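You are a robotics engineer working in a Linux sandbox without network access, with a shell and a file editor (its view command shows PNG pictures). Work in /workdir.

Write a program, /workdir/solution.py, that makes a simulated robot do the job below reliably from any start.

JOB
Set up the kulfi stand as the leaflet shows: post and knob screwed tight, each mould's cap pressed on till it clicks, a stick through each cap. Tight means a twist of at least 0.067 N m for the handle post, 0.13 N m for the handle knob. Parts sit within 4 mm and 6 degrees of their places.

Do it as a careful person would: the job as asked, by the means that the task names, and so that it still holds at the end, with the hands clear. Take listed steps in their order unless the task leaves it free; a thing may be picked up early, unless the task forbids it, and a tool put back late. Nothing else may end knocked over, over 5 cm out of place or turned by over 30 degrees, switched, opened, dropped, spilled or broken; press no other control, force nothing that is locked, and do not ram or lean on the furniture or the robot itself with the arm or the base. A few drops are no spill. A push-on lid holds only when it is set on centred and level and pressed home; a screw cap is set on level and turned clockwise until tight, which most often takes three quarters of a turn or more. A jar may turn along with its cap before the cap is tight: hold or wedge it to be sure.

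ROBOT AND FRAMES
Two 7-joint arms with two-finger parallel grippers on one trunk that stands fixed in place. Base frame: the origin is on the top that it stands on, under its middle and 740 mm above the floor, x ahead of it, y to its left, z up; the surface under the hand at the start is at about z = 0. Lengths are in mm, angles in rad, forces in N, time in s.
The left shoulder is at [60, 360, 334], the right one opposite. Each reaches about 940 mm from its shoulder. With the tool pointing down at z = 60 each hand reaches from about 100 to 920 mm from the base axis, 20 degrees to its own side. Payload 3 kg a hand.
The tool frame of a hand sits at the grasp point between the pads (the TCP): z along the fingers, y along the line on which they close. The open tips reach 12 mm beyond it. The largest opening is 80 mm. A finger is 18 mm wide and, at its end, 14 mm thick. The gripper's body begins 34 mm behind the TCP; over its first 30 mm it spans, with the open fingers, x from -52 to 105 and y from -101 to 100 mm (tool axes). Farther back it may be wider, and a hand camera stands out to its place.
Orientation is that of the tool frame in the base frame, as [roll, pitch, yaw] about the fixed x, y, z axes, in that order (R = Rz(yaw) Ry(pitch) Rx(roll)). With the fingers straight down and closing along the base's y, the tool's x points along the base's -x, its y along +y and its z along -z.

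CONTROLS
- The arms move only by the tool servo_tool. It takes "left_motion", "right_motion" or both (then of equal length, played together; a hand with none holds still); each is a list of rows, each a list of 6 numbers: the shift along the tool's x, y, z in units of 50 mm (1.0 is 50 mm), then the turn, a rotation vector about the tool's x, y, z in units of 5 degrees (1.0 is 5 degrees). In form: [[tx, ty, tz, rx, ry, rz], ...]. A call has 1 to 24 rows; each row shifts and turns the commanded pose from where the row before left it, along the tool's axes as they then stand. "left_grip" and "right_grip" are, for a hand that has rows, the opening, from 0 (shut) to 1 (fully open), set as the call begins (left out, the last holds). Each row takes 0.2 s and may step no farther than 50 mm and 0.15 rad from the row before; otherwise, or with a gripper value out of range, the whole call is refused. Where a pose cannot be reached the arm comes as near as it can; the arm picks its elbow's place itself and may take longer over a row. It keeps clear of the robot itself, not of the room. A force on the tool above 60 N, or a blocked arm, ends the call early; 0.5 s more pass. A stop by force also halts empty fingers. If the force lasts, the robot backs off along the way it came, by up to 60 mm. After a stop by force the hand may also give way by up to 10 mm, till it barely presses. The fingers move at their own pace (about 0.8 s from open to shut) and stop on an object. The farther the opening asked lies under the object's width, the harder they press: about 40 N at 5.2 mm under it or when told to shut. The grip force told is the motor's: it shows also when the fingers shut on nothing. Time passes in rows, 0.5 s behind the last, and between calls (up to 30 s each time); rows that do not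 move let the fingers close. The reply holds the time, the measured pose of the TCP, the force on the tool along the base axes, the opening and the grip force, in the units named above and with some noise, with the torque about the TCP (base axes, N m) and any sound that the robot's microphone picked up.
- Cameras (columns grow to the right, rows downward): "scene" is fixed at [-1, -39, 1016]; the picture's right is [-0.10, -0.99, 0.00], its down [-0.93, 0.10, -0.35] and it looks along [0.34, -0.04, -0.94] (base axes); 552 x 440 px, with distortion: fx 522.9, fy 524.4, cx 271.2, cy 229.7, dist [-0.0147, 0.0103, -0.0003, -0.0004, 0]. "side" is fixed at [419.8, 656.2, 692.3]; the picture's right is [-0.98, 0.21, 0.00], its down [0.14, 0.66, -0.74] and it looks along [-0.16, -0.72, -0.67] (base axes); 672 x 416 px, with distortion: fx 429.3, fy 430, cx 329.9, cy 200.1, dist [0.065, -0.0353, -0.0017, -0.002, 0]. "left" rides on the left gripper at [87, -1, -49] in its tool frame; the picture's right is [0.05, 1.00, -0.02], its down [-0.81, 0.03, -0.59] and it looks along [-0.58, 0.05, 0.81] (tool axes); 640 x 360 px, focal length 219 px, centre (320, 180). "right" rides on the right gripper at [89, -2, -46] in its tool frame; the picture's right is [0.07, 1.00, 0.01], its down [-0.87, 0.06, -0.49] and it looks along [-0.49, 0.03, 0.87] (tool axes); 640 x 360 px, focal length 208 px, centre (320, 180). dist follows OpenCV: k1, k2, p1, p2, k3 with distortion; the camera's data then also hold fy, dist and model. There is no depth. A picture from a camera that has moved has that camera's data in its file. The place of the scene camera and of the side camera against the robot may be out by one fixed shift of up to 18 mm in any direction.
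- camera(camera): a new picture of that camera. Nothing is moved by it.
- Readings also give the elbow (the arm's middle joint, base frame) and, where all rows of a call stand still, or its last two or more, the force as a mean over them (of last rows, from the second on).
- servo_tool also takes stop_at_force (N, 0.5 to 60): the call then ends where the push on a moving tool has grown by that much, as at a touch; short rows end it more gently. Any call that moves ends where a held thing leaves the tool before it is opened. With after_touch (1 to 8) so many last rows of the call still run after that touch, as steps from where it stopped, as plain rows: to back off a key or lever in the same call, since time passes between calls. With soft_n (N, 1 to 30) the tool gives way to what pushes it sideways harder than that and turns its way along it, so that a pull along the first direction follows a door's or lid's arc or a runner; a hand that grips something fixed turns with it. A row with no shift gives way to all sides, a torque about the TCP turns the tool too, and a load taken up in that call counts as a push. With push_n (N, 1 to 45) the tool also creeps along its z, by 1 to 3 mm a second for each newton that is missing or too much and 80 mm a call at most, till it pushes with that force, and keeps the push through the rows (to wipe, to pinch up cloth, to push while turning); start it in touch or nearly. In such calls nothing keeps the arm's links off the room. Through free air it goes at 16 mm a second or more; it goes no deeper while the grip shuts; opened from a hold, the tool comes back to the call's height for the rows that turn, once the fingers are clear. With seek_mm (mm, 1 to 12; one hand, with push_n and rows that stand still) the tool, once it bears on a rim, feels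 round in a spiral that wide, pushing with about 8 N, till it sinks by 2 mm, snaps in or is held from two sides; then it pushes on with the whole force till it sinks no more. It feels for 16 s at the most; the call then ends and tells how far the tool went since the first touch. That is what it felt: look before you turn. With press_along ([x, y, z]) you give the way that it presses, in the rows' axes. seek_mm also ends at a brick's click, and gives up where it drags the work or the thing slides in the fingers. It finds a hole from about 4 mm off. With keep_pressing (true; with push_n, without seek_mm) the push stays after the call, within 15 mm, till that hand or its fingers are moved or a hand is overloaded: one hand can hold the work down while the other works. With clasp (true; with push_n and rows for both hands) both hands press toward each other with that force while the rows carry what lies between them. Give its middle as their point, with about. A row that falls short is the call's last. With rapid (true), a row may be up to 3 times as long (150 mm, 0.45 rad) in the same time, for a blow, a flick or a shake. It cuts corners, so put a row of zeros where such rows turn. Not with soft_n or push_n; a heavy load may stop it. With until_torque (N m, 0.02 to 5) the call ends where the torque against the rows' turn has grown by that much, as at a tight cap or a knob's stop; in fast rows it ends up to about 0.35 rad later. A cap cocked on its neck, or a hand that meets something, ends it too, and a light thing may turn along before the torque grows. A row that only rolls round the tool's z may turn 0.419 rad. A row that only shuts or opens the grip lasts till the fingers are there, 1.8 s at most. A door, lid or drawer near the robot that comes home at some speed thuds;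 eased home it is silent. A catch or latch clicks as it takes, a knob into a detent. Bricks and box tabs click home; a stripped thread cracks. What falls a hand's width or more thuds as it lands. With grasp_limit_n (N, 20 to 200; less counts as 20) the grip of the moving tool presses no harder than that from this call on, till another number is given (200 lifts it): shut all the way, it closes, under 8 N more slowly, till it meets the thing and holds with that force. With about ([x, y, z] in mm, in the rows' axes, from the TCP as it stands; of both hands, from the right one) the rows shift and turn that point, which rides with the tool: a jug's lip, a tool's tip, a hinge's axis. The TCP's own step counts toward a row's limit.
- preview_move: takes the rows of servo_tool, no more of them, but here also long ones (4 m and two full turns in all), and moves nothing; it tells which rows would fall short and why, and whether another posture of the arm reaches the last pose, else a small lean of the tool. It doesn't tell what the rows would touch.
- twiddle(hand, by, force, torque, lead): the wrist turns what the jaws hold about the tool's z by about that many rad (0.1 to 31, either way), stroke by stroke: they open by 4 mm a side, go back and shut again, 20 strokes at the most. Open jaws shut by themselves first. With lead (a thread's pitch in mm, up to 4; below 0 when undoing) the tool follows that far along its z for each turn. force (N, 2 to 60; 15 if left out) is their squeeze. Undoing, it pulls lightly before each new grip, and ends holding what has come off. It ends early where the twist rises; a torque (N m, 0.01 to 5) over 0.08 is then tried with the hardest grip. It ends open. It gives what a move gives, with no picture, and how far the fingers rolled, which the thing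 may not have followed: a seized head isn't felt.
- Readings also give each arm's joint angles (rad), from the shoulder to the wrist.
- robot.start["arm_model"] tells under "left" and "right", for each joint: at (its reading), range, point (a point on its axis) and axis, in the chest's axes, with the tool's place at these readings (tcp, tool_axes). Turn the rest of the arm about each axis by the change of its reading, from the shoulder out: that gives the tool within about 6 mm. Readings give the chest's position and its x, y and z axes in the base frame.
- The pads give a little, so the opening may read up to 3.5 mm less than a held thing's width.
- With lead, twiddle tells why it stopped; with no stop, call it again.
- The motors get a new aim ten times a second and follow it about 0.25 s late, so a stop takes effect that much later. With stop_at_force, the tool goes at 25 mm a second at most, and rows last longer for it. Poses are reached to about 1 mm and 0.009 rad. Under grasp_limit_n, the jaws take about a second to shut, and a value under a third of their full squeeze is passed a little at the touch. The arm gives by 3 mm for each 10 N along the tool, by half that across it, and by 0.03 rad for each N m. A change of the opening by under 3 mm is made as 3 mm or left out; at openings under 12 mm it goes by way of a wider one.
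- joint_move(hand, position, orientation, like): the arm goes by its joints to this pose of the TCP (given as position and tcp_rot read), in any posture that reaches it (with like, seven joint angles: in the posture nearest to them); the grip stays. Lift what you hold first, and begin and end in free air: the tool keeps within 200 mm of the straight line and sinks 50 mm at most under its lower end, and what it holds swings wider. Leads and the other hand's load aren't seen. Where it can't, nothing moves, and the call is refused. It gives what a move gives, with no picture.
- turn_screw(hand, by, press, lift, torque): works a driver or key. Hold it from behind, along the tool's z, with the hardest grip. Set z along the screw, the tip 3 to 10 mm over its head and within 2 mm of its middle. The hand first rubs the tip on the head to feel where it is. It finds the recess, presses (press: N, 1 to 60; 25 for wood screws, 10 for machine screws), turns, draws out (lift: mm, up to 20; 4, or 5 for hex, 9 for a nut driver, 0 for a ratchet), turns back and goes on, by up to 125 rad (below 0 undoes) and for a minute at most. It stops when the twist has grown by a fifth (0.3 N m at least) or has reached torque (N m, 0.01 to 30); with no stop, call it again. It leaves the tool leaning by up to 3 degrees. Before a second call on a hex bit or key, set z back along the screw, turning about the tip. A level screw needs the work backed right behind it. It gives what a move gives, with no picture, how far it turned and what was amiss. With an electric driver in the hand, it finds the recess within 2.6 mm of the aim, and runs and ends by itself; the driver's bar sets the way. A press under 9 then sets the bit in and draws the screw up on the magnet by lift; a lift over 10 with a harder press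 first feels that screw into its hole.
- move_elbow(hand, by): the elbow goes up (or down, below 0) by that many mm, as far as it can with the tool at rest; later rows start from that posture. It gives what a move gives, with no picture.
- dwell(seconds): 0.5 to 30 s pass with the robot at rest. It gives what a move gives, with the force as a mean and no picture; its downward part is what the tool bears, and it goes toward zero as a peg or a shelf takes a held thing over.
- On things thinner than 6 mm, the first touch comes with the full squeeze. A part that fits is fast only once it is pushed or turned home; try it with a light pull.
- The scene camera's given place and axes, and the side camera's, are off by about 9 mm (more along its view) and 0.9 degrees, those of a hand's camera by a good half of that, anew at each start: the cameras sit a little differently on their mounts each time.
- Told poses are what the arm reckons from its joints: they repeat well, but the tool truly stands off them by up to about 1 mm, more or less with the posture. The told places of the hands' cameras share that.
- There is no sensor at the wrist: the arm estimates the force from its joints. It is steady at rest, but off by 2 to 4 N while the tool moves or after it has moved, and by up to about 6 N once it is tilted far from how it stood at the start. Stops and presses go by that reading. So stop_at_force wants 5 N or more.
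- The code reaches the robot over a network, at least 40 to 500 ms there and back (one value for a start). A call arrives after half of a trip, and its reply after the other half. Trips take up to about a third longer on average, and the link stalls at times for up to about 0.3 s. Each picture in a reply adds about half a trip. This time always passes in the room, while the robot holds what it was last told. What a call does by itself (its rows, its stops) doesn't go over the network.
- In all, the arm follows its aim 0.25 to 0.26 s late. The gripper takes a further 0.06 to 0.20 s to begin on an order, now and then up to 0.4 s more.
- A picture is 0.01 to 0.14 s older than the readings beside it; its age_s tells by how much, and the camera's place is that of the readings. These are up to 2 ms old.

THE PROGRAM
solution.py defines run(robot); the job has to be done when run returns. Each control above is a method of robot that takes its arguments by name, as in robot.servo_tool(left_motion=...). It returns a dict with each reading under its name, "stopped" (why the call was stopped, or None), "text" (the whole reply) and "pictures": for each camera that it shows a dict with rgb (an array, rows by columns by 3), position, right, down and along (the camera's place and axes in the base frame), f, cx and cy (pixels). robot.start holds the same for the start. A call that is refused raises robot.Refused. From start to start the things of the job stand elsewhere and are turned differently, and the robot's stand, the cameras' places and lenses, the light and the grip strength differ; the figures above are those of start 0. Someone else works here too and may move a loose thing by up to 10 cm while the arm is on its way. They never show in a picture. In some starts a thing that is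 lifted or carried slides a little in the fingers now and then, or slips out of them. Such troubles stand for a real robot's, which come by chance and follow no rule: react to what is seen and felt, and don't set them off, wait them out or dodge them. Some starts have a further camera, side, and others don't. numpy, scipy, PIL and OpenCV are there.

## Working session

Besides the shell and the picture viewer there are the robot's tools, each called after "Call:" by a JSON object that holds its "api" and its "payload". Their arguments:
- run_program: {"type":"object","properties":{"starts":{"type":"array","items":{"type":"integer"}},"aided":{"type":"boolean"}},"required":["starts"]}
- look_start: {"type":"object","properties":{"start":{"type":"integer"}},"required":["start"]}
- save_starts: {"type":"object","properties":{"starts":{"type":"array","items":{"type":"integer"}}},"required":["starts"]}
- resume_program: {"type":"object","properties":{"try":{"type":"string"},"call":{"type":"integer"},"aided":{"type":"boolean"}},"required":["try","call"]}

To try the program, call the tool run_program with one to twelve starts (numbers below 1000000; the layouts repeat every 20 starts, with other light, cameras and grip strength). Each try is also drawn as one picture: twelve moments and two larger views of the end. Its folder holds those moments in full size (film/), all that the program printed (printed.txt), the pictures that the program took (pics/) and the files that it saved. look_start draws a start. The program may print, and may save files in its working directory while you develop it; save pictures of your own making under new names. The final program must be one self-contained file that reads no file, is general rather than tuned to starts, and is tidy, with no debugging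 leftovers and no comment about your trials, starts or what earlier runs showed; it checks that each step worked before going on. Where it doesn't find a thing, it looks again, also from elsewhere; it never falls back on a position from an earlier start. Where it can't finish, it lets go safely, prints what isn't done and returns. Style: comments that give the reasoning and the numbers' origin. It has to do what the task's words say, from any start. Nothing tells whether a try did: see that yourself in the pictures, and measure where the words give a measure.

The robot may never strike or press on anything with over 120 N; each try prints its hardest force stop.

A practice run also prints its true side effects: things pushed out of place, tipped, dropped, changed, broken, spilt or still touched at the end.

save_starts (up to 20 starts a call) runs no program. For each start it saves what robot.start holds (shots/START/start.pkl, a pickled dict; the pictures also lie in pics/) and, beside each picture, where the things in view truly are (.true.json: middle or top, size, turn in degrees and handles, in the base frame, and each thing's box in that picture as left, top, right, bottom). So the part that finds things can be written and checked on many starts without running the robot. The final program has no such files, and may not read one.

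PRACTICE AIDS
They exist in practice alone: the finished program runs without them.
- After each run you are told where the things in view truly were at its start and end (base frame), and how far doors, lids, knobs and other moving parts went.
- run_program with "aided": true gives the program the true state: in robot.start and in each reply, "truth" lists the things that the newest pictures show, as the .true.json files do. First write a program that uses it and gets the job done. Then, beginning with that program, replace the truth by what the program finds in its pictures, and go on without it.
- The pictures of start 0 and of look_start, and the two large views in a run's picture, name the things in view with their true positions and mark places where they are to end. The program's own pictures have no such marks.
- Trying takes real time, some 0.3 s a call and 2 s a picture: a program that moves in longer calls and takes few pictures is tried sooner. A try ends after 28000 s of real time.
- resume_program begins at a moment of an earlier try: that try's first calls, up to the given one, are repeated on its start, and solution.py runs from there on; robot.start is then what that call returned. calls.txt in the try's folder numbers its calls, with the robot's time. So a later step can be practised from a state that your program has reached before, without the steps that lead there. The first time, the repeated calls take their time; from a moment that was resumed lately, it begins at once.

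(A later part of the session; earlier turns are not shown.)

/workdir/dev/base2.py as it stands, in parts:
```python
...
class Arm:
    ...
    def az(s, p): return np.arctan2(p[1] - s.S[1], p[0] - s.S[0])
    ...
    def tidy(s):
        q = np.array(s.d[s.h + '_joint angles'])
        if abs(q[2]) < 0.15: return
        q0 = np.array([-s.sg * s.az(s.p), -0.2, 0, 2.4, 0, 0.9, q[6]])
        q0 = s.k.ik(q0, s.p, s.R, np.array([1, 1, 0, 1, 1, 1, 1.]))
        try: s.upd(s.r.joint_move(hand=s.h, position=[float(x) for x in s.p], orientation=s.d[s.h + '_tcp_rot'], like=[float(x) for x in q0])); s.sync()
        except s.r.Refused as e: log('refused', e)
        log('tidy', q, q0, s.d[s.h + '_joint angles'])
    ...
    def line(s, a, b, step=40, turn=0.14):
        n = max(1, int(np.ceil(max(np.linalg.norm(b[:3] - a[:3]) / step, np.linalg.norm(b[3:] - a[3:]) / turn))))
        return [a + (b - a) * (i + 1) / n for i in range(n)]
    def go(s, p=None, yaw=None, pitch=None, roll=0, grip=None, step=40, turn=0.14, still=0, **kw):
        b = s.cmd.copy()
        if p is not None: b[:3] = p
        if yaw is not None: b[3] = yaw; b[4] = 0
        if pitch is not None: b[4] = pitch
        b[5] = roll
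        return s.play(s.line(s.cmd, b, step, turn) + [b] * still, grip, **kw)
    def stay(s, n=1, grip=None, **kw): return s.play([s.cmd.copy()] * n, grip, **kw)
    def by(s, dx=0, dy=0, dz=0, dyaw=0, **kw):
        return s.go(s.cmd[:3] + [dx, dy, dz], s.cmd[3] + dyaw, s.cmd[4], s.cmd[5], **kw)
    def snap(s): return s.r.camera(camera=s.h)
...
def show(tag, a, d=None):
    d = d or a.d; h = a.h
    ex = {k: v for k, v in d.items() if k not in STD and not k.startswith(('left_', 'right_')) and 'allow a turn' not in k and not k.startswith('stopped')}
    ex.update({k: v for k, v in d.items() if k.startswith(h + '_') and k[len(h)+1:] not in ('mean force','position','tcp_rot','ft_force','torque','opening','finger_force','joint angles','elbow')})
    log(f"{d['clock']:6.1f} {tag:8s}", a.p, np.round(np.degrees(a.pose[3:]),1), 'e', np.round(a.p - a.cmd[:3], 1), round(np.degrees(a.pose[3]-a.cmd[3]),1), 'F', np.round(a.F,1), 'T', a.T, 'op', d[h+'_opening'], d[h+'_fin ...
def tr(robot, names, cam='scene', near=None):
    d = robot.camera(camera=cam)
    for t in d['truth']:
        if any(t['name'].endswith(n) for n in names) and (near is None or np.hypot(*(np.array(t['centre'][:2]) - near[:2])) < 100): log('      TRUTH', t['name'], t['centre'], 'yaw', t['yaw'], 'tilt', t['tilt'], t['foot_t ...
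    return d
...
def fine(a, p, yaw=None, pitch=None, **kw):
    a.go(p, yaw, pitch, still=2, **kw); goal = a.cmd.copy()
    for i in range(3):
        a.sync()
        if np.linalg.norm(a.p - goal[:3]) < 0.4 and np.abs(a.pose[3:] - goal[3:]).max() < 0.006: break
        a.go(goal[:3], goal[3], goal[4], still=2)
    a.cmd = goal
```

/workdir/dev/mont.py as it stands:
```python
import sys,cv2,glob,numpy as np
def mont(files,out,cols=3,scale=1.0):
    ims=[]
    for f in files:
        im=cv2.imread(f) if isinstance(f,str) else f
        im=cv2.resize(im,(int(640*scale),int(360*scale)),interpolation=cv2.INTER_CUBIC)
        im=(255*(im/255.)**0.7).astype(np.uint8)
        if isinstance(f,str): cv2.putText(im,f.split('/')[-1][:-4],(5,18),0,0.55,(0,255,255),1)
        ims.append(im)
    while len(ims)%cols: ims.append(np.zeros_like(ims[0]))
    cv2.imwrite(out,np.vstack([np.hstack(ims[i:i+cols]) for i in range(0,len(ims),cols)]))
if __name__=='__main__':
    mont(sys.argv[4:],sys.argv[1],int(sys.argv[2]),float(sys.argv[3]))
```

```bash
cd /workdir; dev/lg 200 100 | cut -d' ' -f3- | sed 's/\[63[^]]*\]//'; tail -1 $(ls -d runs/* | tail -1)/calls.txt; python3 dev/mont.py v/a.png 3 0.8 $(ls $(ls -d runs/* | tail -1)/pics/*right.png | tail -8 | sed '2d;4d')
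```

```text
at [289.5 -393.9 20.] [0.3 35.6 0.3] e [-0.5 0.1 0.] 0.3 F [3. 2.5 1.1] T [-0.21 0.1 0.26] op 66.0 0.0 
grip [290.5 -393.5 19.9] [-0.2 35.5 -0.2] e [0.5 0.5 -0.1] -0.2 F [1. 1.1 0.9] T [0.07 -0.05 0.1] op 50.4 31.8 
kulfi mould cap [291.0, -394.0, 12.0] yaw -15.0 tilt 0 [3.0, 22.0] 
-0.01 0.55 2.42 -0.2 1.32 -0.24] [0.75 -0.01 0. 2.42 -0.21 1.32 -0.24] [0.201, -0.007, 0.545, 2.421, -0.202, 1.321, -0.241]
kulfi mould [346.0, -145.0, 48.0] yaw -111.0 tilt 0 [3.0, 93.0] 
kulfi mould cap [346.0, -145.0, 106.0] yaw 49.0 tilt 0 [96.0, 116.0] 
dn [345.7 -144.6 112.3]  e [-0.3 0.6 -0.2] 0.1 F [-0.6 1.4 0.6] T [0.04 -0.08 0.09] op 50.4 32.1 
dn [345.9 -144.5 111.2]  e [-0.1 0.7 0.2] 0.1 F [0.1 1.2 0.2] T [0.05 0.02 0.08] op 50.4 32.6 
dn [345.9 -144.5 109.5]  e [-0.1 0.7 0.] 0.1 F [1. 1.9 1.] T [-0.12 0.16 0.14] op 50.4 31.6 
dn [345.9 -144.6 108.]  e [-0.1 0.6 0.] 0.1 F [1. 1.8 0.9] T [-0.08 0.25 0.08] op 50.4 31.9 
dn [345.9 -144.7 106.7]  e [-0.1 0.5 0.2] 0.1 F [0.4 0.8 1.6] T [-0.04 0.15 0.06] op 50.4 32.2 
dn [345.7 -145. 105.2]  e [-0.3 0.2 0.2] 0.1 F [2.2 2.3 1.8] T [0.07 0.18 0.19] op 50.4 32.3 
dn [346. -144.9 103.5]  e [0. 0.3 0.] 0.1 F [1. 2.1 1.9] T [-0.07 0.08 0.18] op 50.4 31.2 
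dn [345.9 -144.8 102.1]  e [-0.1 0.4 0.1] 0.1 F [0.9 1. 2.] T [0.18 0.13 -0.04] op 50.4 31.9 
dn [346.2 -144.6 101.7]  e [0.2 0.6 1.2] 0.1 F [0.9 0.2 5.8] T [0.21 0.21 -0.03] op 50.4 31.5 
dn [346.2 -144.1 100.8]  e [0.2 1.1 1.8] -0.0 F [0. -0.5 7.8] T [0.18 0.21 0.15] op 50.4 31.6 {'heard': 'snap'}
dn [346.3 -144.2 100.8]  e [0.3 1. 3.3] 0.0 F [-0.2 -0.2 12.] T [0.22 0.24 0.17] op 50.4 32.3 
dn [347. -143.5 100.8]  e [1. 1.7 4.8] 0.0 F [-2. -0.6 17.5] T [0.19 0.16 0.24] op 50.4 32.0 
dn [346.9 -143.2 100.8]  e [0.9 2. 6.3] 0.1 F [-2. -2.5 21.5] T [0.26 0. 0.23] op 50.4 31.2 
dn [346.9 -143.2 100.8]  e [0.9 2. 7.8] 0.1 F [-1.8 -1.9 24.5] T [0.25 0.01 0.22] op 50.4 32.2 
dn [347.2 -143.1 100.7]  e [1.2 2.1 9.2] 0.1 F [-2.8 -3.6 31.2] T [0.24 -0.04 0.23] op 50.4 32.1 
dn [347.5 -143. 100.5]  e [1.5 2.2 10.5] 0.1 F [-4. -4.2 34.6] T [0.27 0.02 0.21] op 50.4 31.9 
dn [348.2 -142.5 95.7]  e [2.2 2.7 7.2] 0.2 F [-1. -0.8 27.2] T [0.1 0.04 0.06] op 50.7 32.5 
dn [348.1 -142.6 94.6]  e [2.1 2.6 7.6] 0.1 F [-1.8 -0.3 26.3] T [0.04 0.05 0.07] op 50.7 32.8 
dn [348. -142. 93.3]  e [2. 3.2 7.8] 0.2 F [-1.9 0.1 27.5] T [0.04 -0.12 0.09] op 50.7 31.5 
dn [348. -142.1 92.9]  e [2. 3.1 8.9] 0.2 F [-1.6 1.1 30.6] T [0.07 -0.08 0.1] op 50.7 32.1 
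dn [348.3 -142.1 92.5]  e [2.3 3.1 10.] 0.2 F [-2.5 0.5 34.5] T [0.06 -0.03 0.11] op 50.7 32.0 
dn [348.3 -142.2 89.2]  e [2.3 3. 8.2] 0.1 F [-0.1 2.1 25.3] T [-0.09 -0.18 0.12] op 50.7 32.2 
dn [348.3 -142.5 88.2]  e [2.3 2.7 8.7] 0.1 F [0.3 2.2 25.7] T [0.01 -0.01 0.05] op 50.7 31.3 
dn [348.2 -142.2 87.1]  e [2.2 3. 9.1] 0.0 F [0.2 0.6 29.4] T [-0.03 0.09 0.06] op 50.7 31.8 
kulfi stand [283.0, -160.0, 30.0] yaw -107.0 tilt 0 [-6.0, 66.0] 
kulfi mould [348.0, -144.0, 48.0] yaw -111.0 tilt 0 [2.0, 93.0] 
kulfi mould cap [348.0, -144.0, 93.0] yaw 47.0 tilt 1 [83.0, 103.0] 
relax [346.4 -143.8 87.4]  e [0.4 1.4 0.3] 0.1 F [0.9 1.7 1.9] T [0.03 -0.1 0.09] op 50.7 31.4 
kulfi stand [283.0, -160.0, 30.0] yaw -107.0 tilt 0 [-6.0, 66.0] 
kulfi mould [346.0, -146.0, 48.0] yaw -111.0 tilt 0 [3.0, 93.0] 
kulfi mould cap [346.0, -146.0, 93.0] yaw 47.0 tilt 0 [84.0, 103.0] 
406 571.0 s camera
```

View /workdir/v/a.png

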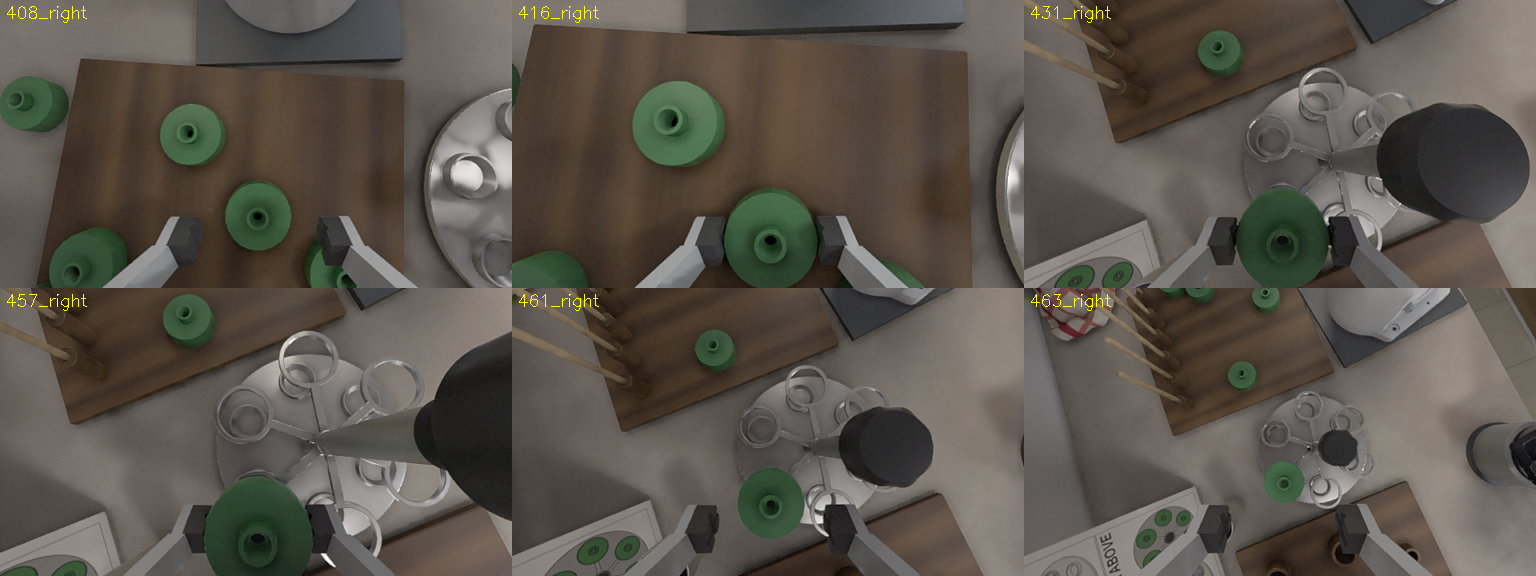

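```bash
cd /workdir; cat dev/base2.py > solution.py; cat >> solution.py <<'E'
def run(robot):
    L, R = Arm(robot, 'left'), Arm(robot, 'right'); P = 0.45; Y = np.radians(63)
    c = np.array([444.6, -333.4]); m = np.array([346., -145.6])
    R.go([*c, 220], 0, P, grip=22); R.tidy(); fine(R, [*c, 175], 0, P); tr(robot, ['stick'], 'right', c)
    R.go([*c, 134], step=10, stop_at_force=8); fine(R, [*c, 134], 0, P); show('at', R); R.snap()
    R.stay(grip=0); show('grip', R)
    if R.op < 2: return
    R.by(dz=5, still=2); show('pull', R); R.by(dz=20, still=2); show('pull', R); R.snap()
    R.go([*c, 290]); R.snap(); R.go([*m, 290], Y, P); fine(R, [*m, 245], Y, P); tr(robot, ['cap', 'stick'], 'right', m)
    for i in range(8):
        R.by(dz=-4, still=2); show('dn', R)
        if R.F[2] > 20: break
    tr(robot, ['stick'], 'right', m)
    for i in range(24):
        R.by(dz=-5, still=2); show('dn', R)
        if R.F[2] > 20: break
    tr(robot, ['stick', 'cap'], 'right', m)
    R.go([*m, R.p[2]], step=5, still=1); show('relax', R); R.stay(grip=22); R.by(dz=50, step=20); tr(robot, ['cap', 'stick'], 'right', m)
    R.go([*m, 240]); R.snap()
E
```

```text
(no output)
```

Call:
{"api": "resume_program", "payload": {"try": "024_start3", "call": 406, "aided": true}}

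```text
start 3: the program ran to its end; ended at 631 s after 52 calls; force stops 0; side effects: none; picture: runs/025_start3/film.png
truly, at the start (base frame, mm): kulfi stand middle [285.0, -160.0, 30.0], turned -96.0 degrees; kulfi mould middle [337.0, 195.0, 48.0], turned 80.0 degrees; kulfi stick middle [445.0, -333.0, 72.0], turned 84.0 degrees; kulfi mould middle [386.0, 109.0, 48.0], turned -118.0 degrees; kulfi stick middle [440.0, -376.0, 72.0], turned 84.0 degrees; kulfi mould middle [366.0, -22.0, 48.0], turned -111.0 degrees; kulfi stick middle [436.0, -418.0, 72.0], turned 84.0 degrees; kulfi mould middle [407.0, 182.0, 48.0], turned 136.0 degrees; kulfi stick middle [432.0, -460.0, 72.0], turned 84.0 degrees; kulfi mould middle [470.0, 65.0, 48.0], turned 132.0 degrees; kulfi stick middle [428.0, -503.0, 72.0], turned 84.0 degrees; kulfi mould middle [451.0, -133.0, 39.0], turned -150.0 degrees; kulfi stick middle [423.0, -545.0, 72.0], turned 84.0 degrees; handle post middle [247.0, 43.0, 49.0], turned 14.0 degrees; handle knob middle [287.0, 156.0, 16.0], turned 76.0 degrees; kulfi mould cap middle [234.0, -362.0, 12.0], turned -10.0 degrees
truly, at the end (base frame, mm): kulfi stand middle [283.0, -160.0, 30.0], turned -107.0 degrees; kulfi mould middle [337.0, 195.0, 48.0], turned 80.0 degrees; kulfi stick middle [347.0, -145.0, 76.0], turned 149.0 degrees; kulfi mould middle [386.0, 109.0, 48.0], turned -118.0 degrees; kulfi stick middle [441.0, -376.0, 72.0], turned 84.0 degrees; kulfi stick middle [436.0, -418.0, 72.0], turned 84.0 degrees; kulfi mould middle [407.0, 182.0, 48.0], turned 136.0 degrees; kulfi stick middle [432.0, -460.0, 72.0], turned 84.0 degrees; kulfi mould middle [470.0, 65.0, 48.0], turned 132.0 degrees; kulfi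 stick middle [428.0, -503.0, 72.0], turned 84.0 degrees; kulfi mould middle [451.0, -133.0, 39.0], turned -150.0 degrees; kulfi stick middle [423.0, -545.0, 72.0], turned 84.0 degrees; handle post middle [283.0, -160.0, 100.0], turned -118.0 degrees; handle knob middle [283.0, -160.0, 147.0], turned 59.0 degrees; kulfi mould cap middle [346.0, -145.0, 93.0], turned 47.0 degrees; kulfi mould cap middle [226.0, -448.0, 12.0], turned -67.0 degrees
```

```bash
cd /workdir; dev/lg 200 100 | cut -d' ' -f3- | sed 's/\[6[23]\.[^]]*\]//; s/ T \[[^]]*\]//'; tail -1 $(ls -d runs/* | tail -1)/calls.txt; python3 dev/mont.py v/a.png 3 0.8 $(ls $(ls -d runs/* | tail -1)/pics/*right.png | tail -9)
```

```text
-0.06 0.18 2.4 0.04 1.25 0.04] [0.06 -0.06 0. 2.4 0.03 1.25 0.05] [-0.127, -0.058, 0.183, 2.403, 0.037, 1.25, 0.037]
kulfi stick [445.0, -333.0, 72.0] yaw 84.0 tilt 0 [3.0, 141.0] 
kulfi stick [440.0, -376.0, 72.0] yaw 84.0 tilt 0 [3.0, 141.0] 
kulfi stick [436.0, -418.0, 72.0] yaw 84.0 tilt 0 [3.0, 141.0] 
at [444.5 -333.6 133.8] [-0.2 26. 0.1] e [-0.1 -0.2 -0.2] -0.2 F [0.8 2.3 1.8] op 21.9 0.1 
grip [444.5 -333.6 133.8] [-0.2 26. 0.1] e [-0.1 -0.2 -0.2] -0.2 F [0.8 2.3 1.9] op 6.0 32.0 
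pull [444.6 -333.5 138.6] [-0.2 26. 0.1] e [0. -0.1 -0.4] -0.2 F [1.5 1.1 -0.4] op 6.0 32.1 
pull [444.3 -333.4 158.4] [-0.2 26. 0.1] e [-0.3 0. -0.6] -0.2 F [2. 1.4 -1.4] op 6.0 32.0 
kulfi stick [347.0, -145.0, 184.0] yaw 148.0 tilt 1 [115.0, 253.0] 
kulfi mould cap [346.0, -146.0, 93.0] yaw 47.0 tilt 0 [84.0, 103.0] 
dn [346.1 -145.4 241.7]  e [0.1 0.2 0.7] 0.3 F [1.1 1.9 1.3] op 5.7 32.3 
dn [346. -145.3 237.9]  e [0. 0.3 0.9] 0.3 F [0.6 0.7 2.3] op 5.7 31.9 
dn [346.1 -145.3 233.8]  e [0.1 0.3 0.8] 0.4 F [0.8 1.2 2.] op 5.7 31.5 
dn [346.3 -145.8 229.7]  e [0.3 -0.2 0.7] 0.3 F [1.8 1.6 1.7] op 5.7 31.8 
dn [345.9 -145.8 226.1]  e [-0.1 -0.2 1.1] 0.3 F [2. 1.8 1.7] op 5.7 32.6 
dn [346. -146. 221.5]  e [0. -0.4 0.5] 0.3 F [0.9 2.9 1.1] op 5.7 32.5 
dn [346. -145.9 217.6]  e [0. -0.3 0.6] 0.3 F [1.7 3. 0.6] op 5.7 32.2 
dn [346. -146. 214.1]  e [0. -0.4 1.1] 0.3 F [1.5 1.8 1.9] op 5.7 31.7 
kulfi stick [347.0, -145.0, 152.0] yaw 148.0 tilt 1 [83.0, 222.0] 
dn [346.2 -145.6 208.8]  e [0.2 0. 0.8] 0.3 F [1.9 0.8 1.5] op 5.7 31.7 
dn [346.4 -145.9 203.6]  e [0.4 -0.3 0.6] 0.3 F [0. 1.8 2.] op 5.7 32.4 
dn [346.3 -145.8 198.8]  e [0.3 -0.2 0.8] 0.3 F [0.4 1.5 1.1] op 5.7 32.0 
dn [346.5 -145.9 193.5]  e [0.5 -0.3 0.5] 0.3 F [-0.6 1.4 1.8] op 5.7 31.9 
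dn [346.7 -145.5 188.3]  e [0.7 0.1 0.3] 0.3 F [0.8 1.5 1.8] op 5.7 32.2 
dn [346.6 -145.5 183.1]  e [0.6 0.1 0.1] 0.3 F [1.3 1.7 0.2] op 5.7 31.5 
dn [346.5 -145.8 178.5]  e [0.5 -0.2 0.5] 0.3 F [1.3 2. 1.1] op 5.7 32.0 
dn [346.8 -145.7 174.]  e [0.8 -0.1 1.] 0.3 F [0.8 1.4 -0.7] op 5.7 31.7 
dn [346.7 -145.3 168.9]  e [0.7 0.3 0.9] 0.3 F [1.4 2.5 -0.7] op 5.7 32.2 
dn [346.8 -145.5 163.4]  e [0.8 0.1 0.4] 0.3 F [0.4 2.3 0.8] op 5.7 31.7 
dn [346.9 -145.2 158.3]  e [0.9 0.4 0.3] 0.4 F [0.1 2.8 -0.5] op 5.7 32.4 
dn [346.6 -145.5 153.2]  e [0.6 0.1 0.2] 0.3 F [-0.6 2.3 0.6] op 5.7 32.3 
dn [346.9 -145.3 148.9]  e [0.9 0.3 0.9] 0.3 F [0.8 2. 0.3] op 5.7 31.9 
dn [346.8 -145.1 143.4]  e [0.8 0.5 0.4] 0.3 F [2.1 1.8 2.] op 5.7 31.8 
dn [346.9 -145.2 138.6]  e [0.9 0.4 0.6] 0.4 F [0.6 2. 1.8] op 5.7 31.9 
dn [347.6 -144.6 138.]  e [1.6 1. 5.] 0.3 F [-1. 0.7 14.4] op 5.7 32.2 
dn [348.6 -143.4 138.2]  e [2.6 2.2 10.2] 0.3 F [-1.3 0.1 28.4] op 5.7 31.8 
kulfi stick [349.0, -143.0, 76.0] yaw 149.0 tilt 0 [7.0, 145.0] 
kulfi mould cap [348.0, -144.0, 93.0] yaw 47.0 tilt 2 [83.0, 104.0] 
relax [347. -145.5 139.1]  e [1. 0.1 0.9] 0.3 F [1.1 2.3 0.] op 5.7 32.5 
kulfi stick [347.0, -145.0, 76.0] yaw 149.0 tilt 0 [7.0, 145.0] 
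kulfi mould cap [346.0, -145.0, 93.0] yaw 47.0 tilt 0 [84.0, 103.0] 
458 631.2 s camera
```

View /workdir/v/a.png

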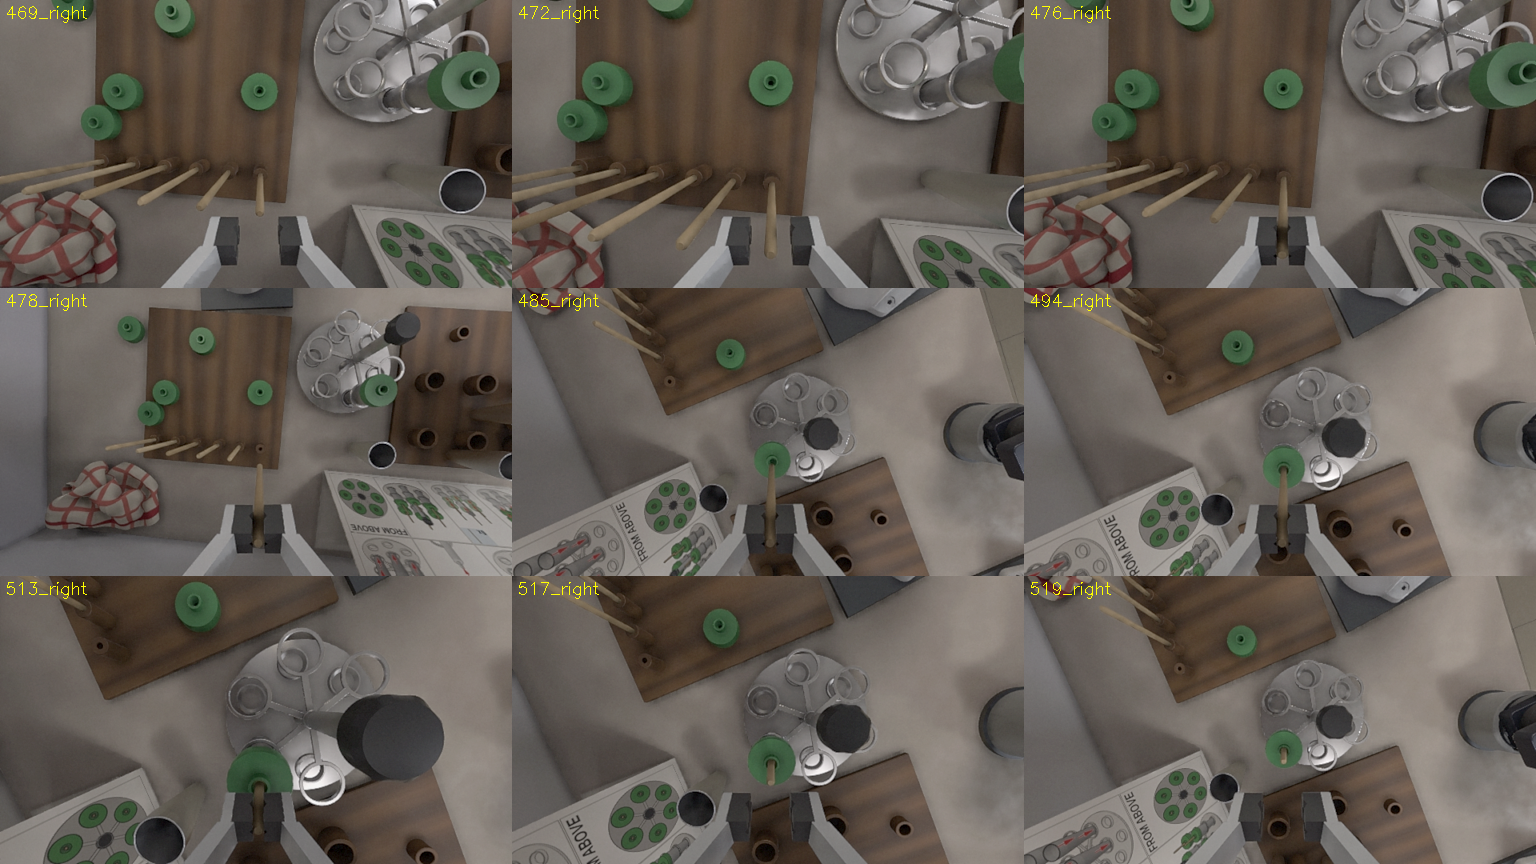

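```bash
cd /workdir; cat dev/base2.py > solution.py; cat >> solution.py <<'E'
def run(robot):
    L, R = Arm(robot, 'left'), Arm(robot, 'right')
    R.go([330, -400, 300], 0, 0.3); R.go([230, -620, 330], -0.9, 0)
    L.tidy()
    S = np.array([283.2, -160.2]); az = L.az(S)
    L.go([380, 100, 280], -0.3, 0); L.go([*S, 250], az + 0.8); fine(L, [*S, 190], az + 0.8, grip=50); L.snap(); fine(L, [*S, 158], az + 0.8); L.stay(3); show('free', L)
    L.stay(grip=0); L.stay(3); show('grip', L)
    L.by(dyaw=-2.0, turn=0.1, still=3); show('turn', L); tr(robot, ['stand', 'knob', 'post', 'cap'], 'left', S)
    L.stay(grip=50); L.stay(3); show('free', L); L.by(dz=80); tr(robot, ['stand', 'knob', 'post', 'cap'], 'left', S)
    for g in (80, 40, 0): L.stay(grip=g); L.snap()
E
```

```text
(no output)
```

Call:
{"api": "resume_program", "payload": {"try": "025_start3", "call": 458, "aided": true}}

```text
start 3: the program ran to its end; ended at 670 s after 27 calls; force stops 0; side effects: none; picture: runs/026_start3/film.png
truly, at the start (base frame, mm): kulfi stand middle [285.0, -160.0, 30.0], turned -96.0 degrees; kulfi mould middle [337.0, 195.0, 48.0], turned 80.0 degrees; kulfi stick middle [445.0, -333.0, 72.0], turned 84.0 degrees; kulfi mould middle [386.0, 109.0, 48.0], turned -118.0 degrees; kulfi stick middle [440.0, -376.0, 72.0], turned 84.0 degrees; kulfi mould middle [366.0, -22.0, 48.0], turned -111.0 degrees; kulfi stick middle [436.0, -418.0, 72.0], turned 84.0 degrees; kulfi mould middle [407.0, 182.0, 48.0], turned 136.0 degrees; kulfi stick middle [432.0, -460.0, 72.0], turned 84.0 degrees; kulfi mould middle [470.0, 65.0, 48.0], turned 132.0 degrees; kulfi stick middle [428.0, -503.0, 72.0], turned 84.0 degrees; kulfi mould middle [451.0,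 -133.0, 39.0], turned -150.0 degrees; kulfi stick middle [423.0, -545.0, 72.0], turned 84.0 degrees; handle post middle [247.0, 43.0, 49.0], turned 14.0 degrees; handle knob middle [287.0, 156.0, 16.0], turned 76.0 degrees; kulfi mould cap middle [234.0, -362.0, 12.0], turned -10.0 degrees
truly, at the end (base frame, mm): kulfi stand middle [283.0, -161.0, 30.0], turned 138.0 degrees; kulfi mould middle [337.0, 195.0, 48.0], turned 80.0 degrees; kulfi stick middle [270.0, -226.0, 76.0], turned 34.0 degrees; kulfi mould middle [386.0, 109.0, 48.0], turned -118.0 degrees; kulfi stick middle [441.0, -376.0, 72.0], turned 84.0 degrees; kulfi mould middle [270.0, -225.0, 48.0], turned 134.0 degrees; kulfi stick middle [436.0, -418.0, 72.0], turned 84.0 degrees; kulfi mould middle [407.0, 182.0, 48.0], turned 136.0 degrees; kulfi stick middle [432.0, -460.0, 72.0], turned 84.0 degrees; kulfi mould middle [470.0, 65.0, 48.0], turned 132.0 degrees; kulfi stick middle [428.0, -503.0, 72.0], turned 84.0 degrees; kulfi stick middle [423.0, -545.0, 72.0], turned 84.0 degrees; handle post middle [283.0, -161.0, 100.0], turned 128.0 degrees; handle knob middle [283.0, -161.0, 147.0], turned -55.0 degrees; kulfi mould cap middle [270.0, -225.0, 93.0], turned -67.0 degrees; kulfi mould cap middle [193.0, -601.0, 4.0], turned -93.0 degrees
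```

```bash
cd /workdir; dev/lg 200 100; python3 - <<'E'
import json,glob,numpy as np,pickle
for n in range(20):
    th={}
    for f in glob.glob(f'shots/{n}/pics/*.true.json'):
        for t in json.load(open(f))['things']: th[t['name'], tuple(t['centre'])] = t
    d=pickle.load(open(f'shots/{n}/start.pkl','rb'))
    st=[t for t in th.values() if t['name'].endswith('stand')][0]
    sk=[t for t in th.values() if t['name'].endswith('stick')]
    print(n, st['centre'][:2], 'yaw', np.median([t['yaw'] for t in sk])-90, 'L',np.round(d['left_position']),'R',np.round(d['right_position']), 'cam', np.round(d['pictures']['scene']['position']), [t['centre'][:2] for t in th.values() if t['name'][:6]=='handle'])
E
```

```text
/workdir/runs/026_start3 06:49
tidy [-0.84 -0.7 0.69 2.67 0.49 1.09 -0.21] [-0.11 -0.55 0. 2.7 0. 0.98 0.19] [-0.108, -0.552, 0.002, 2.704, 0.0, 0.977, 0.195]
 653.2 free [283.4 -160.2 157.9] [-21.2 -0.1 -0.] e [0.2 0. -0.1] -0.2 F [-1.8 0.4 -0.1] T [0.05 -0.14 0.07] op 50.1 0.0 
 656.5 grip [283.5 -160.3 157.9] [-21.1 -0.1 -0.1] e [0.3 -0.1 -0.1] -0.2 F [-1.6 3. 0.2] T [0.07 -0.2 0.14] op 31.2 31.8 
 661.8 turn [282.9 -160.9 158.] [-135.4 0. 0.1] e [-0.3 -0.7 0.] 0.1 F [-2.1 1.1 -0.4] T [-0.1 -0.16 0.15] op 31.2 31.7 
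 TRUTH kulfi stand [283.0, -161.0, 30.0] yaw 138.0 tilt 0 [-6.0, 66.0] 
 TRUTH handle post [283.0, -161.0, 100.0] yaw 128.0 tilt 0 [54.0, 146.0] 
 TRUTH handle knob [283.0, -161.0, 147.0] yaw -55.0 tilt 0 [134.0, 161.0] 
 TRUTH kulfi mould cap [270.0, -225.0, 93.0] yaw -67.0 tilt 0 [84.0, 103.0] 
 664.4 free [282.9 -160.9 157.9] [-135.9 0. 0.1] e [-0.3 -0.7 -0.1] -0.4 F [-2.2 0.8 -0.6] T [-0.1 -0.11 0.] op 50.1 0.1 
 TRUTH kulfi stand [283.0, -161.0, 30.0] yaw 138.0 tilt 0 [-6.0, 66.0] 
 TRUTH handle post [283.0, -161.0, 100.0] yaw 128.0 tilt 0 [54.0, 146.0] 
 TRUTH handle knob [283.0, -161.0, 147.0] yaw -55.0 tilt 0 [134.0, 161.0] 
 TRUTH kulfi mould cap [270.0, -225.0, 93.0] yaw -67.0 tilt 0 [84.0, 103.0] 
0 [300.0, -29.0] yaw 12.0 L [629. -30. 265.] R [ 357. -489.  262.] cam [-1.000e+00 -3.900e+01  1.016e+03] [[253.0, 177.0], [98.0, 233.0]]
1 [318.0, -63.0] yaw 0.0 L [484. -22. 241.] R [ 354. -496.  329.] cam [  39. -130. 1003.] [[246.0, 183.0], [122.0, 139.0]]
2 [286.0, 14.0] yaw 4.0 L [543. -23. 316.] R [ 317. -462.  323.] cam [ -21. -152. 1084.] [[198.0, 257.0], [167.0, 233.0]]
3 [285.0, -160.0] yaw -6.0 L [558. -45. 340.] R [ 408. -460.  328.] cam [  67.  -91. 1064.] [[247.0, 43.0], [287.0, 156.0]]
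4 [285.0, 110.0] yaw 0.0 L [556.  67. 263.] R [ 489. -373.  245.] cam [  -7.  -48. 1100.] [[206.0, 325.0], [167.0, 301.0]]
5 [312.0, -74.0] yaw -1.0 L [575. -61. 316.] R [ 374. -457.  297.] cam [  70.  -64. 1073.] [[227.0, 147.0], [239.0, 248.0]]
6 [285.0, 164.0] yaw 10.0 L [536. 161. 290.] R [ 585. -263.  240.] cam [ 135.   66. 1071.] [[188.0, 349.0], [92.0, 466.0]]
7 [319.0, -58.0] yaw 4.0 L [ 552. -107.  294.] R [ 376. -517.  338.] cam [ -96. -150. 1054.] [[251.0, 126.0], [97.0, 147.0]]
8 [247.0, -119.0] yaw 14.0 L [ 550. -100.  312.] R [ 328. -419.  316.] cam [-92.  -8. 860.] [[129.0, 87.0], [34.0, 106.0]]
9 [266.0, 68.0] yaw -2.0 L [566. -56. 276.] R [ 386. -405.  287.] cam [ -58. -112. 1001.] [[234.0, 313.0], [285.0, 292.0]]
10 [321.0, 37.0] yaw -1.0 L [562. -68. 239.] R [ 355. -460.  324.] cam [  69.   48. 1032.] [[259.0, 258.0], [220.0, 331.0]]
11 [297.0, 95.0] yaw -6.0 L [563. -44. 264.] R [ 383. -344.  338.] cam [ -12.  -44. 1012.] [[240.0, 310.0], [246.0, 348.0]]
12 [338.0, -106.0] yaw 11.0 L [ 550. -102.  303.] R [ 453. -496.  265.] cam [   5.  -83. 1063.] [[229.0, 94.0], [136.0, 123.0]]
13 [286.0, 90.0] yaw -3.0 L [485.  15. 302.] R [ 379. -414.  247.] cam [  12.  -85. 1045.] [[226.0, 310.0], [199.0, 414.0]]
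14 [303.0, -41.0] yaw 8.0 L [552. -94. 277.] R [ 320. -430.  314.] cam [  35.  -46. 1048.] [[204.0, 162.0], [27.0, 177.0]]
15 [275.0, -72.0] yaw 31.0 L [572. -84. 324.] R [ 316. -409.  326.] cam [  88. -192. 1073.] [[119.0, 84.0], [-26.0, 73.0]]
16 [318.0, 122.0] yaw 0.0 L [631. 146. 270.] R [ 562. -373.  339.] cam [ 193.  -17. 1113.] [[241.0, 338.0], [207.0, 400.0]]
17 [293.0, -3.0] yaw 3.0 L [603. -30. 324.] R [ 442. -460.  278.] cam [  74.  -60. 1029.] [[207.0, 230.0], [163.0, 235.0]]
18 [290.0, 86.0] yaw 8.0 L [573.  62. 328.] R [ 518. -428.  245.] cam [  -5. -149. 1059.] [[242.0, 280.0], [277.0, 408.0]]
19 [328.0, 28.0] yaw -3.0 L [555.  17. 323.] R [ 379. -397.  264.] cam [-139.  -68. 1290.] [[282.0, 253.0], [171.0, 251.0]]
```

```bash
cd /workdir; cat > dev/ortho0.py <<'E'
import json,glob,numpy as np,pickle,cv2
outs=[]
for n in (3,6,15,16,18,8):
    th={}
    for f in glob.glob(f'shots/{n}/pics/*.true.json'):
        for t in json.load(open(f))['things']: th[t['name'], tuple(t['centre'])] = t
    d=pickle.load(open(f'shots/{n}/start.pkl','rb'))
    st=[t for t in th.values() if t['name'].endswith('stand')][0]
    a=np.radians(np.median([t['yaw'] for t in th.values() if t['name'].endswith('stick')])-90)
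    U,V=np.meshgrid(np.arange(600,-500,-3),np.arange(700,-800,-3),indexing='ij')
    P=np.stack([st['centre'][0]+U*np.cos(a)-V*np.sin(a),st['centre'][1]+U*np.sin(a)+V*np.cos(a),U*0+st['foot_top_z'][0]],-1)
    out=np.zeros(U.shape+(3,),np.uint8)
    for c in ('scene','left','right'):
        p=d['pictures'][c]; Q=(P-p['position'])@np.array([p['right'],p['down'],p['along']]).T
        u=(p['cx']+p['f']*Q[...,0]/Q[...,2]).astype('f4'); v=(p['cy']+p['f']*Q[...,1]/Q[...,2]).astype('f4')
        h,w=p['rgb'].shape[:2]; ok=(Q[...,2]>0)&(u>0)&(u<w-1)&(v>0)&(v<h-1)
        out[ok]=cv2.remap(p['rgb'],u,v,1)[ok]
    out=np.ascontiguousarray(out[...,::-1])
    for u in range(-400,601,200): cv2.line(out,(0,(600-u)//3),(12,(600-u)//3),(0,255,255)); cv2.putText(out,str(u),(14,(600-u)//3+4),0,.35,(0,255,255))
    cv2.line(out,(0,(600-400)//3),(500,(600-400)//3),(0,0,255)); cv2.line(out,(1300//3,0),(1300//3,400),(0,0,255))
    for q in ([60,360],[60,-360],[0,0],d['left_position'][:2],d['right_position'][:2]):
        e=np.array(q)-st['centre'][:2]; u=e@[np.cos(a),np.sin(a)]; v=e@[-np.sin(a),np.cos(a)]
        cv2.circle(out,(int((700-v)/3),int((600-u)/3)),4,(255,0,255),-1)
    cv2.putText(out,str(n),(470,15),0,.5,(0,255,255)); outs.append(out)
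cv2.imwrite('v/a.png',np.vstack([np.hstack(outs[:3]),np.hstack(outs[3:])]))
for n in range(20):
    th={}
    for f in glob.glob(f'shots/{n}/pics/*.true.json'):
        for t in json.load(open(f))['things']: th[t['name'], tuple(t['centre'])] = t
    d=pickle.load(open(f'shots/{n}/start.pkl','rb'))
    st=[t for t in th.values() if t['name'].endswith('stand')][0]
    a=np.radians(np.median([t['yaw'] for t in th.values() if t['name'].endswith('stick')])-90)
    M=np.array([[np.cos(a),np.sin(a)],[-np.sin(a),np.cos(a)]]); f=lambda q:np.round(M@(np.array(q[:2])-st['centre'][:2])).astype(int)
    sk=np.array([f(t['centre']) for t in th.values() if t['name'].endswith('stick')])
    print(n,'L',f(d['left_position']),'R',f(d['right_position']),'Rsh',f([60,-360]),'Relb',f(d['right_elbow']),'sticks u',np.median(sk[:,0]),'v',sk[:,1].min(),sk[:,1].max(),'standyaw',round(st['yaw']-np.degrees(a)))
E
python3 dev/ortho0.py
```

```text
0 L [322 -70] R [ -40 -461] Rsh [-304 -274] Relb [-430 -249] sticks u 118.0 v -360 -173 standyaw -98
1 L [166  41] R [  36 -433] Rsh [-258 -297] Relb [-390 -236] sticks u 147.0 v -361 -159 standyaw -90
2 L [254 -55] R [  -2 -477] Rsh [-252 -357] Relb [-471 -382] sticks u 147.0 v -374 -166 standyaw -90
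3 L [260 143] R [ 154 -285] Rsh [-203 -222] Relb [-304 -203] sticks u 177.0 v -368 -155 standyaw -90
4 L [271 -43] R [ 204 -483] Rsh [-225 -470] Relb [-216 -468] sticks u 168.5 v -364 -155 standyaw -88
5 L [263  18] R [  69 -382] Rsh [-247 -290] Relb [-367 -239] sticks u 156.0 v -375 -168 standyaw -89
6 L [247 -46] R [ 221 -473] Rsh [-313 -477] Relb [-207 -478] sticks u 119.0 v -372 -184 standyaw -91
7 L [229 -65] R [  25 -462] Rsh [-279 -283] Relb [-381 -226] sticks u 131.0 v -369 -171 standyaw -92
8 L [299 -55] R [   7 -311] Rsh [-240 -189] Relb [-450 -176] sticks u 143.5 v -366 -162 standyaw -90
9 L [ 305 -113] R [ 137 -469] Rsh [-191 -435] Relb [-315 -420] sticks u 141.0 v -357 -160 standyaw -95
10 L [ 243 -101] R [  43 -496] Rsh [-254 -401] Relb [-401 -338] sticks u 131.0 v -389 -180 standyaw -91
11 L [ 279 -111] R [ 131 -428] Rsh [-188 -477] Relb [-336 -498] sticks u 167.0 v -377 -177 standyaw -90
12 L [209 -37] R [  39 -405] Rsh [-321 -196] Relb [-336 -187] sticks u 145.0 v -399 -161 standyaw -90
13 L [203 -64] R [ 119 -499] Rsh [-202 -461] Relb [-309 -433] sticks u 147.0 v -373 -158 standyaw -90
14 L [239 -88] R [ -37 -387] Rsh [-285 -282] Relb [-506 -297] sticks u 141.0 v -380 -185 standyaw -88
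15 L [ 249 -163] R [-138 -310] Rsh [-333 -136] Relb [-546  -58] sticks u 137.0 v -363 -168 standyaw -90
16 L [313  24] R [ 244 -495] Rsh [-258 -482] Relb [-221 -483] sticks u 155.0 v -373 -161 standyaw -88
17 L [308 -43] R [ 125 -465] Rsh [-251 -344] Relb [-294 -326] sticks u 145.0 v -369 -160 standyaw -90
18 L [277 -63] R [ 154 -541] Rsh [-290 -410] Relb [-251 -420] sticks u 93.0 v -372 -181 standyaw -105
19 L [227   1] R [  73 -422] Rsh [-247 -401] Relb [-369 -378] sticks u 179.0 v -364 -186 standyaw -91
```

View /workdir/v/a.png

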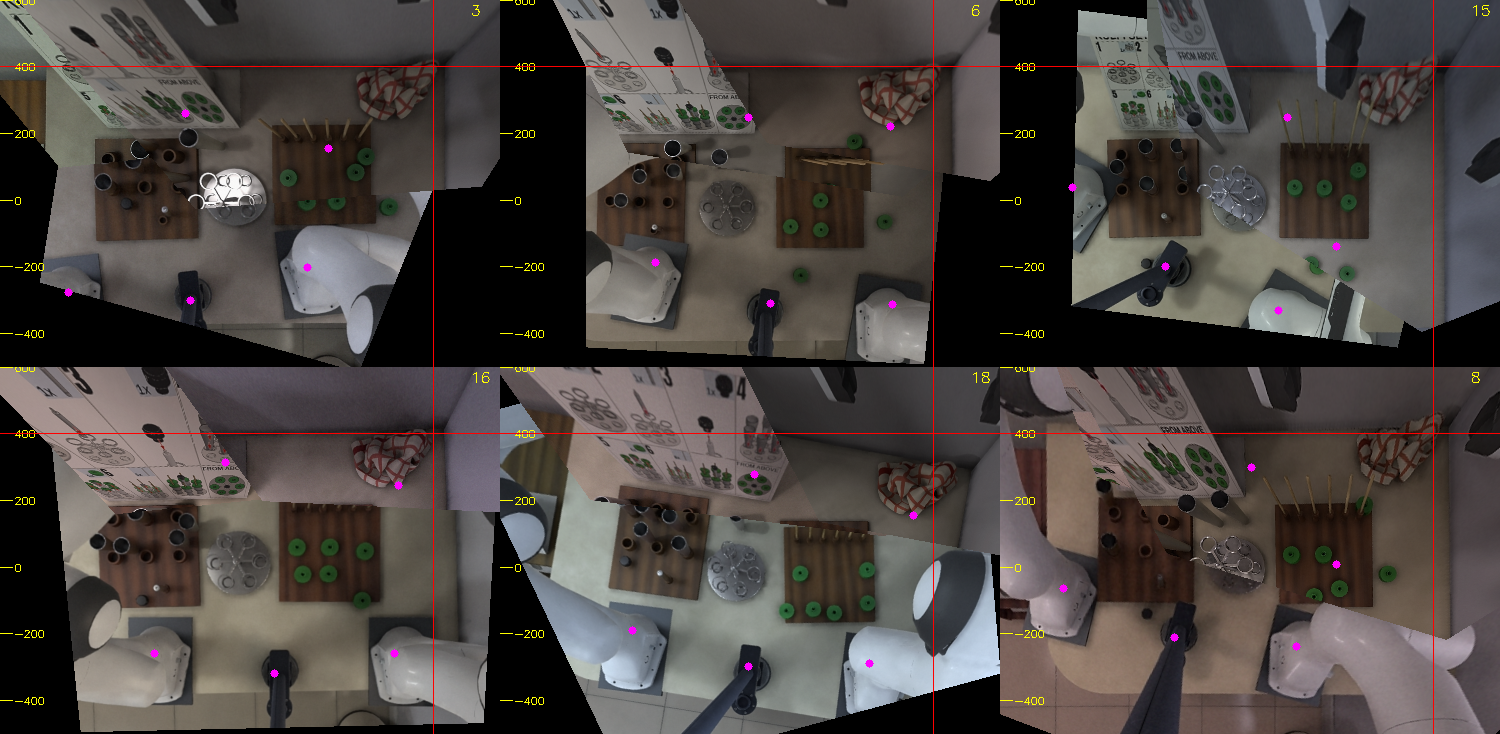

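```bash
cd /workdir; cat > dev/room0.py <<'E'
import json,glob,numpy as np,pickle,cv2
outs=[]
for n in (10,13,16,11,2,4,5,6,7,8,9,3):
    th={}
    for f in glob.glob(f'shots/{n}/pics/*.true.json'):
        for t in json.load(open(f))['things']: th[t['name'], tuple(t['centre'])] = t
    d=pickle.load(open(f'shots/{n}/start.pkl','rb'))
    st=[t for t in th.values() if t['name'].endswith('stand')][0]
    a=np.radians(st['yaw']+90)
    Z,U=np.meshgrid(np.arange(900,-100,-4),np.arange(600,-900,-4),indexing='ij'); V=U*0-635
    P=np.stack([st['centre'][0]+U*np.cos(a)-V*np.sin(a),st['centre'][1]+U*np.sin(a)+V*np.cos(a),Z+st['foot_top_z'][0]],-1)
    p=d['pictures']['side']; Q=(P-p['position'])@np.array([p['right'],p['down'],p['along']]).T
    uv=cv2.projectPoints(Q.reshape(-1,3),np.zeros(3),np.zeros(3),np.array([[p['f'],0,p['cx']],[0,p.get('fy',p['f']),p['cy']],[0,0,1.]]),np.array(p.get('dist',[0]*5),float))[0].reshape(Z.shape+(2,)).astype('f4')
    out=np.ascontiguousarray(cv2.remap(p['rgb'],uv[...,0],uv[...,1],1)[...,::-1]); out=(255*(out/255.)**.7).astype(np.uint8)
    for z in range(0,901,200): cv2.putText(out,'-%d'%z,(0,(900-z)//4+4),0,.35,(0,255,255))
    for u in range(-800,601,200): cv2.putText(out,'|%d'%u,((600-u)//4-1,245),0,.35,(0,255,255))
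    cv2.putText(out,str(n),(350,15),0,.5,(0,255,255)); outs.append(out)
cv2.imwrite('v/a.png',np.vstack([np.hstack(outs[i:i+4]) for i in (0,4,8)]))
E
python3 dev/room0.py
```

```text
(no output)
```

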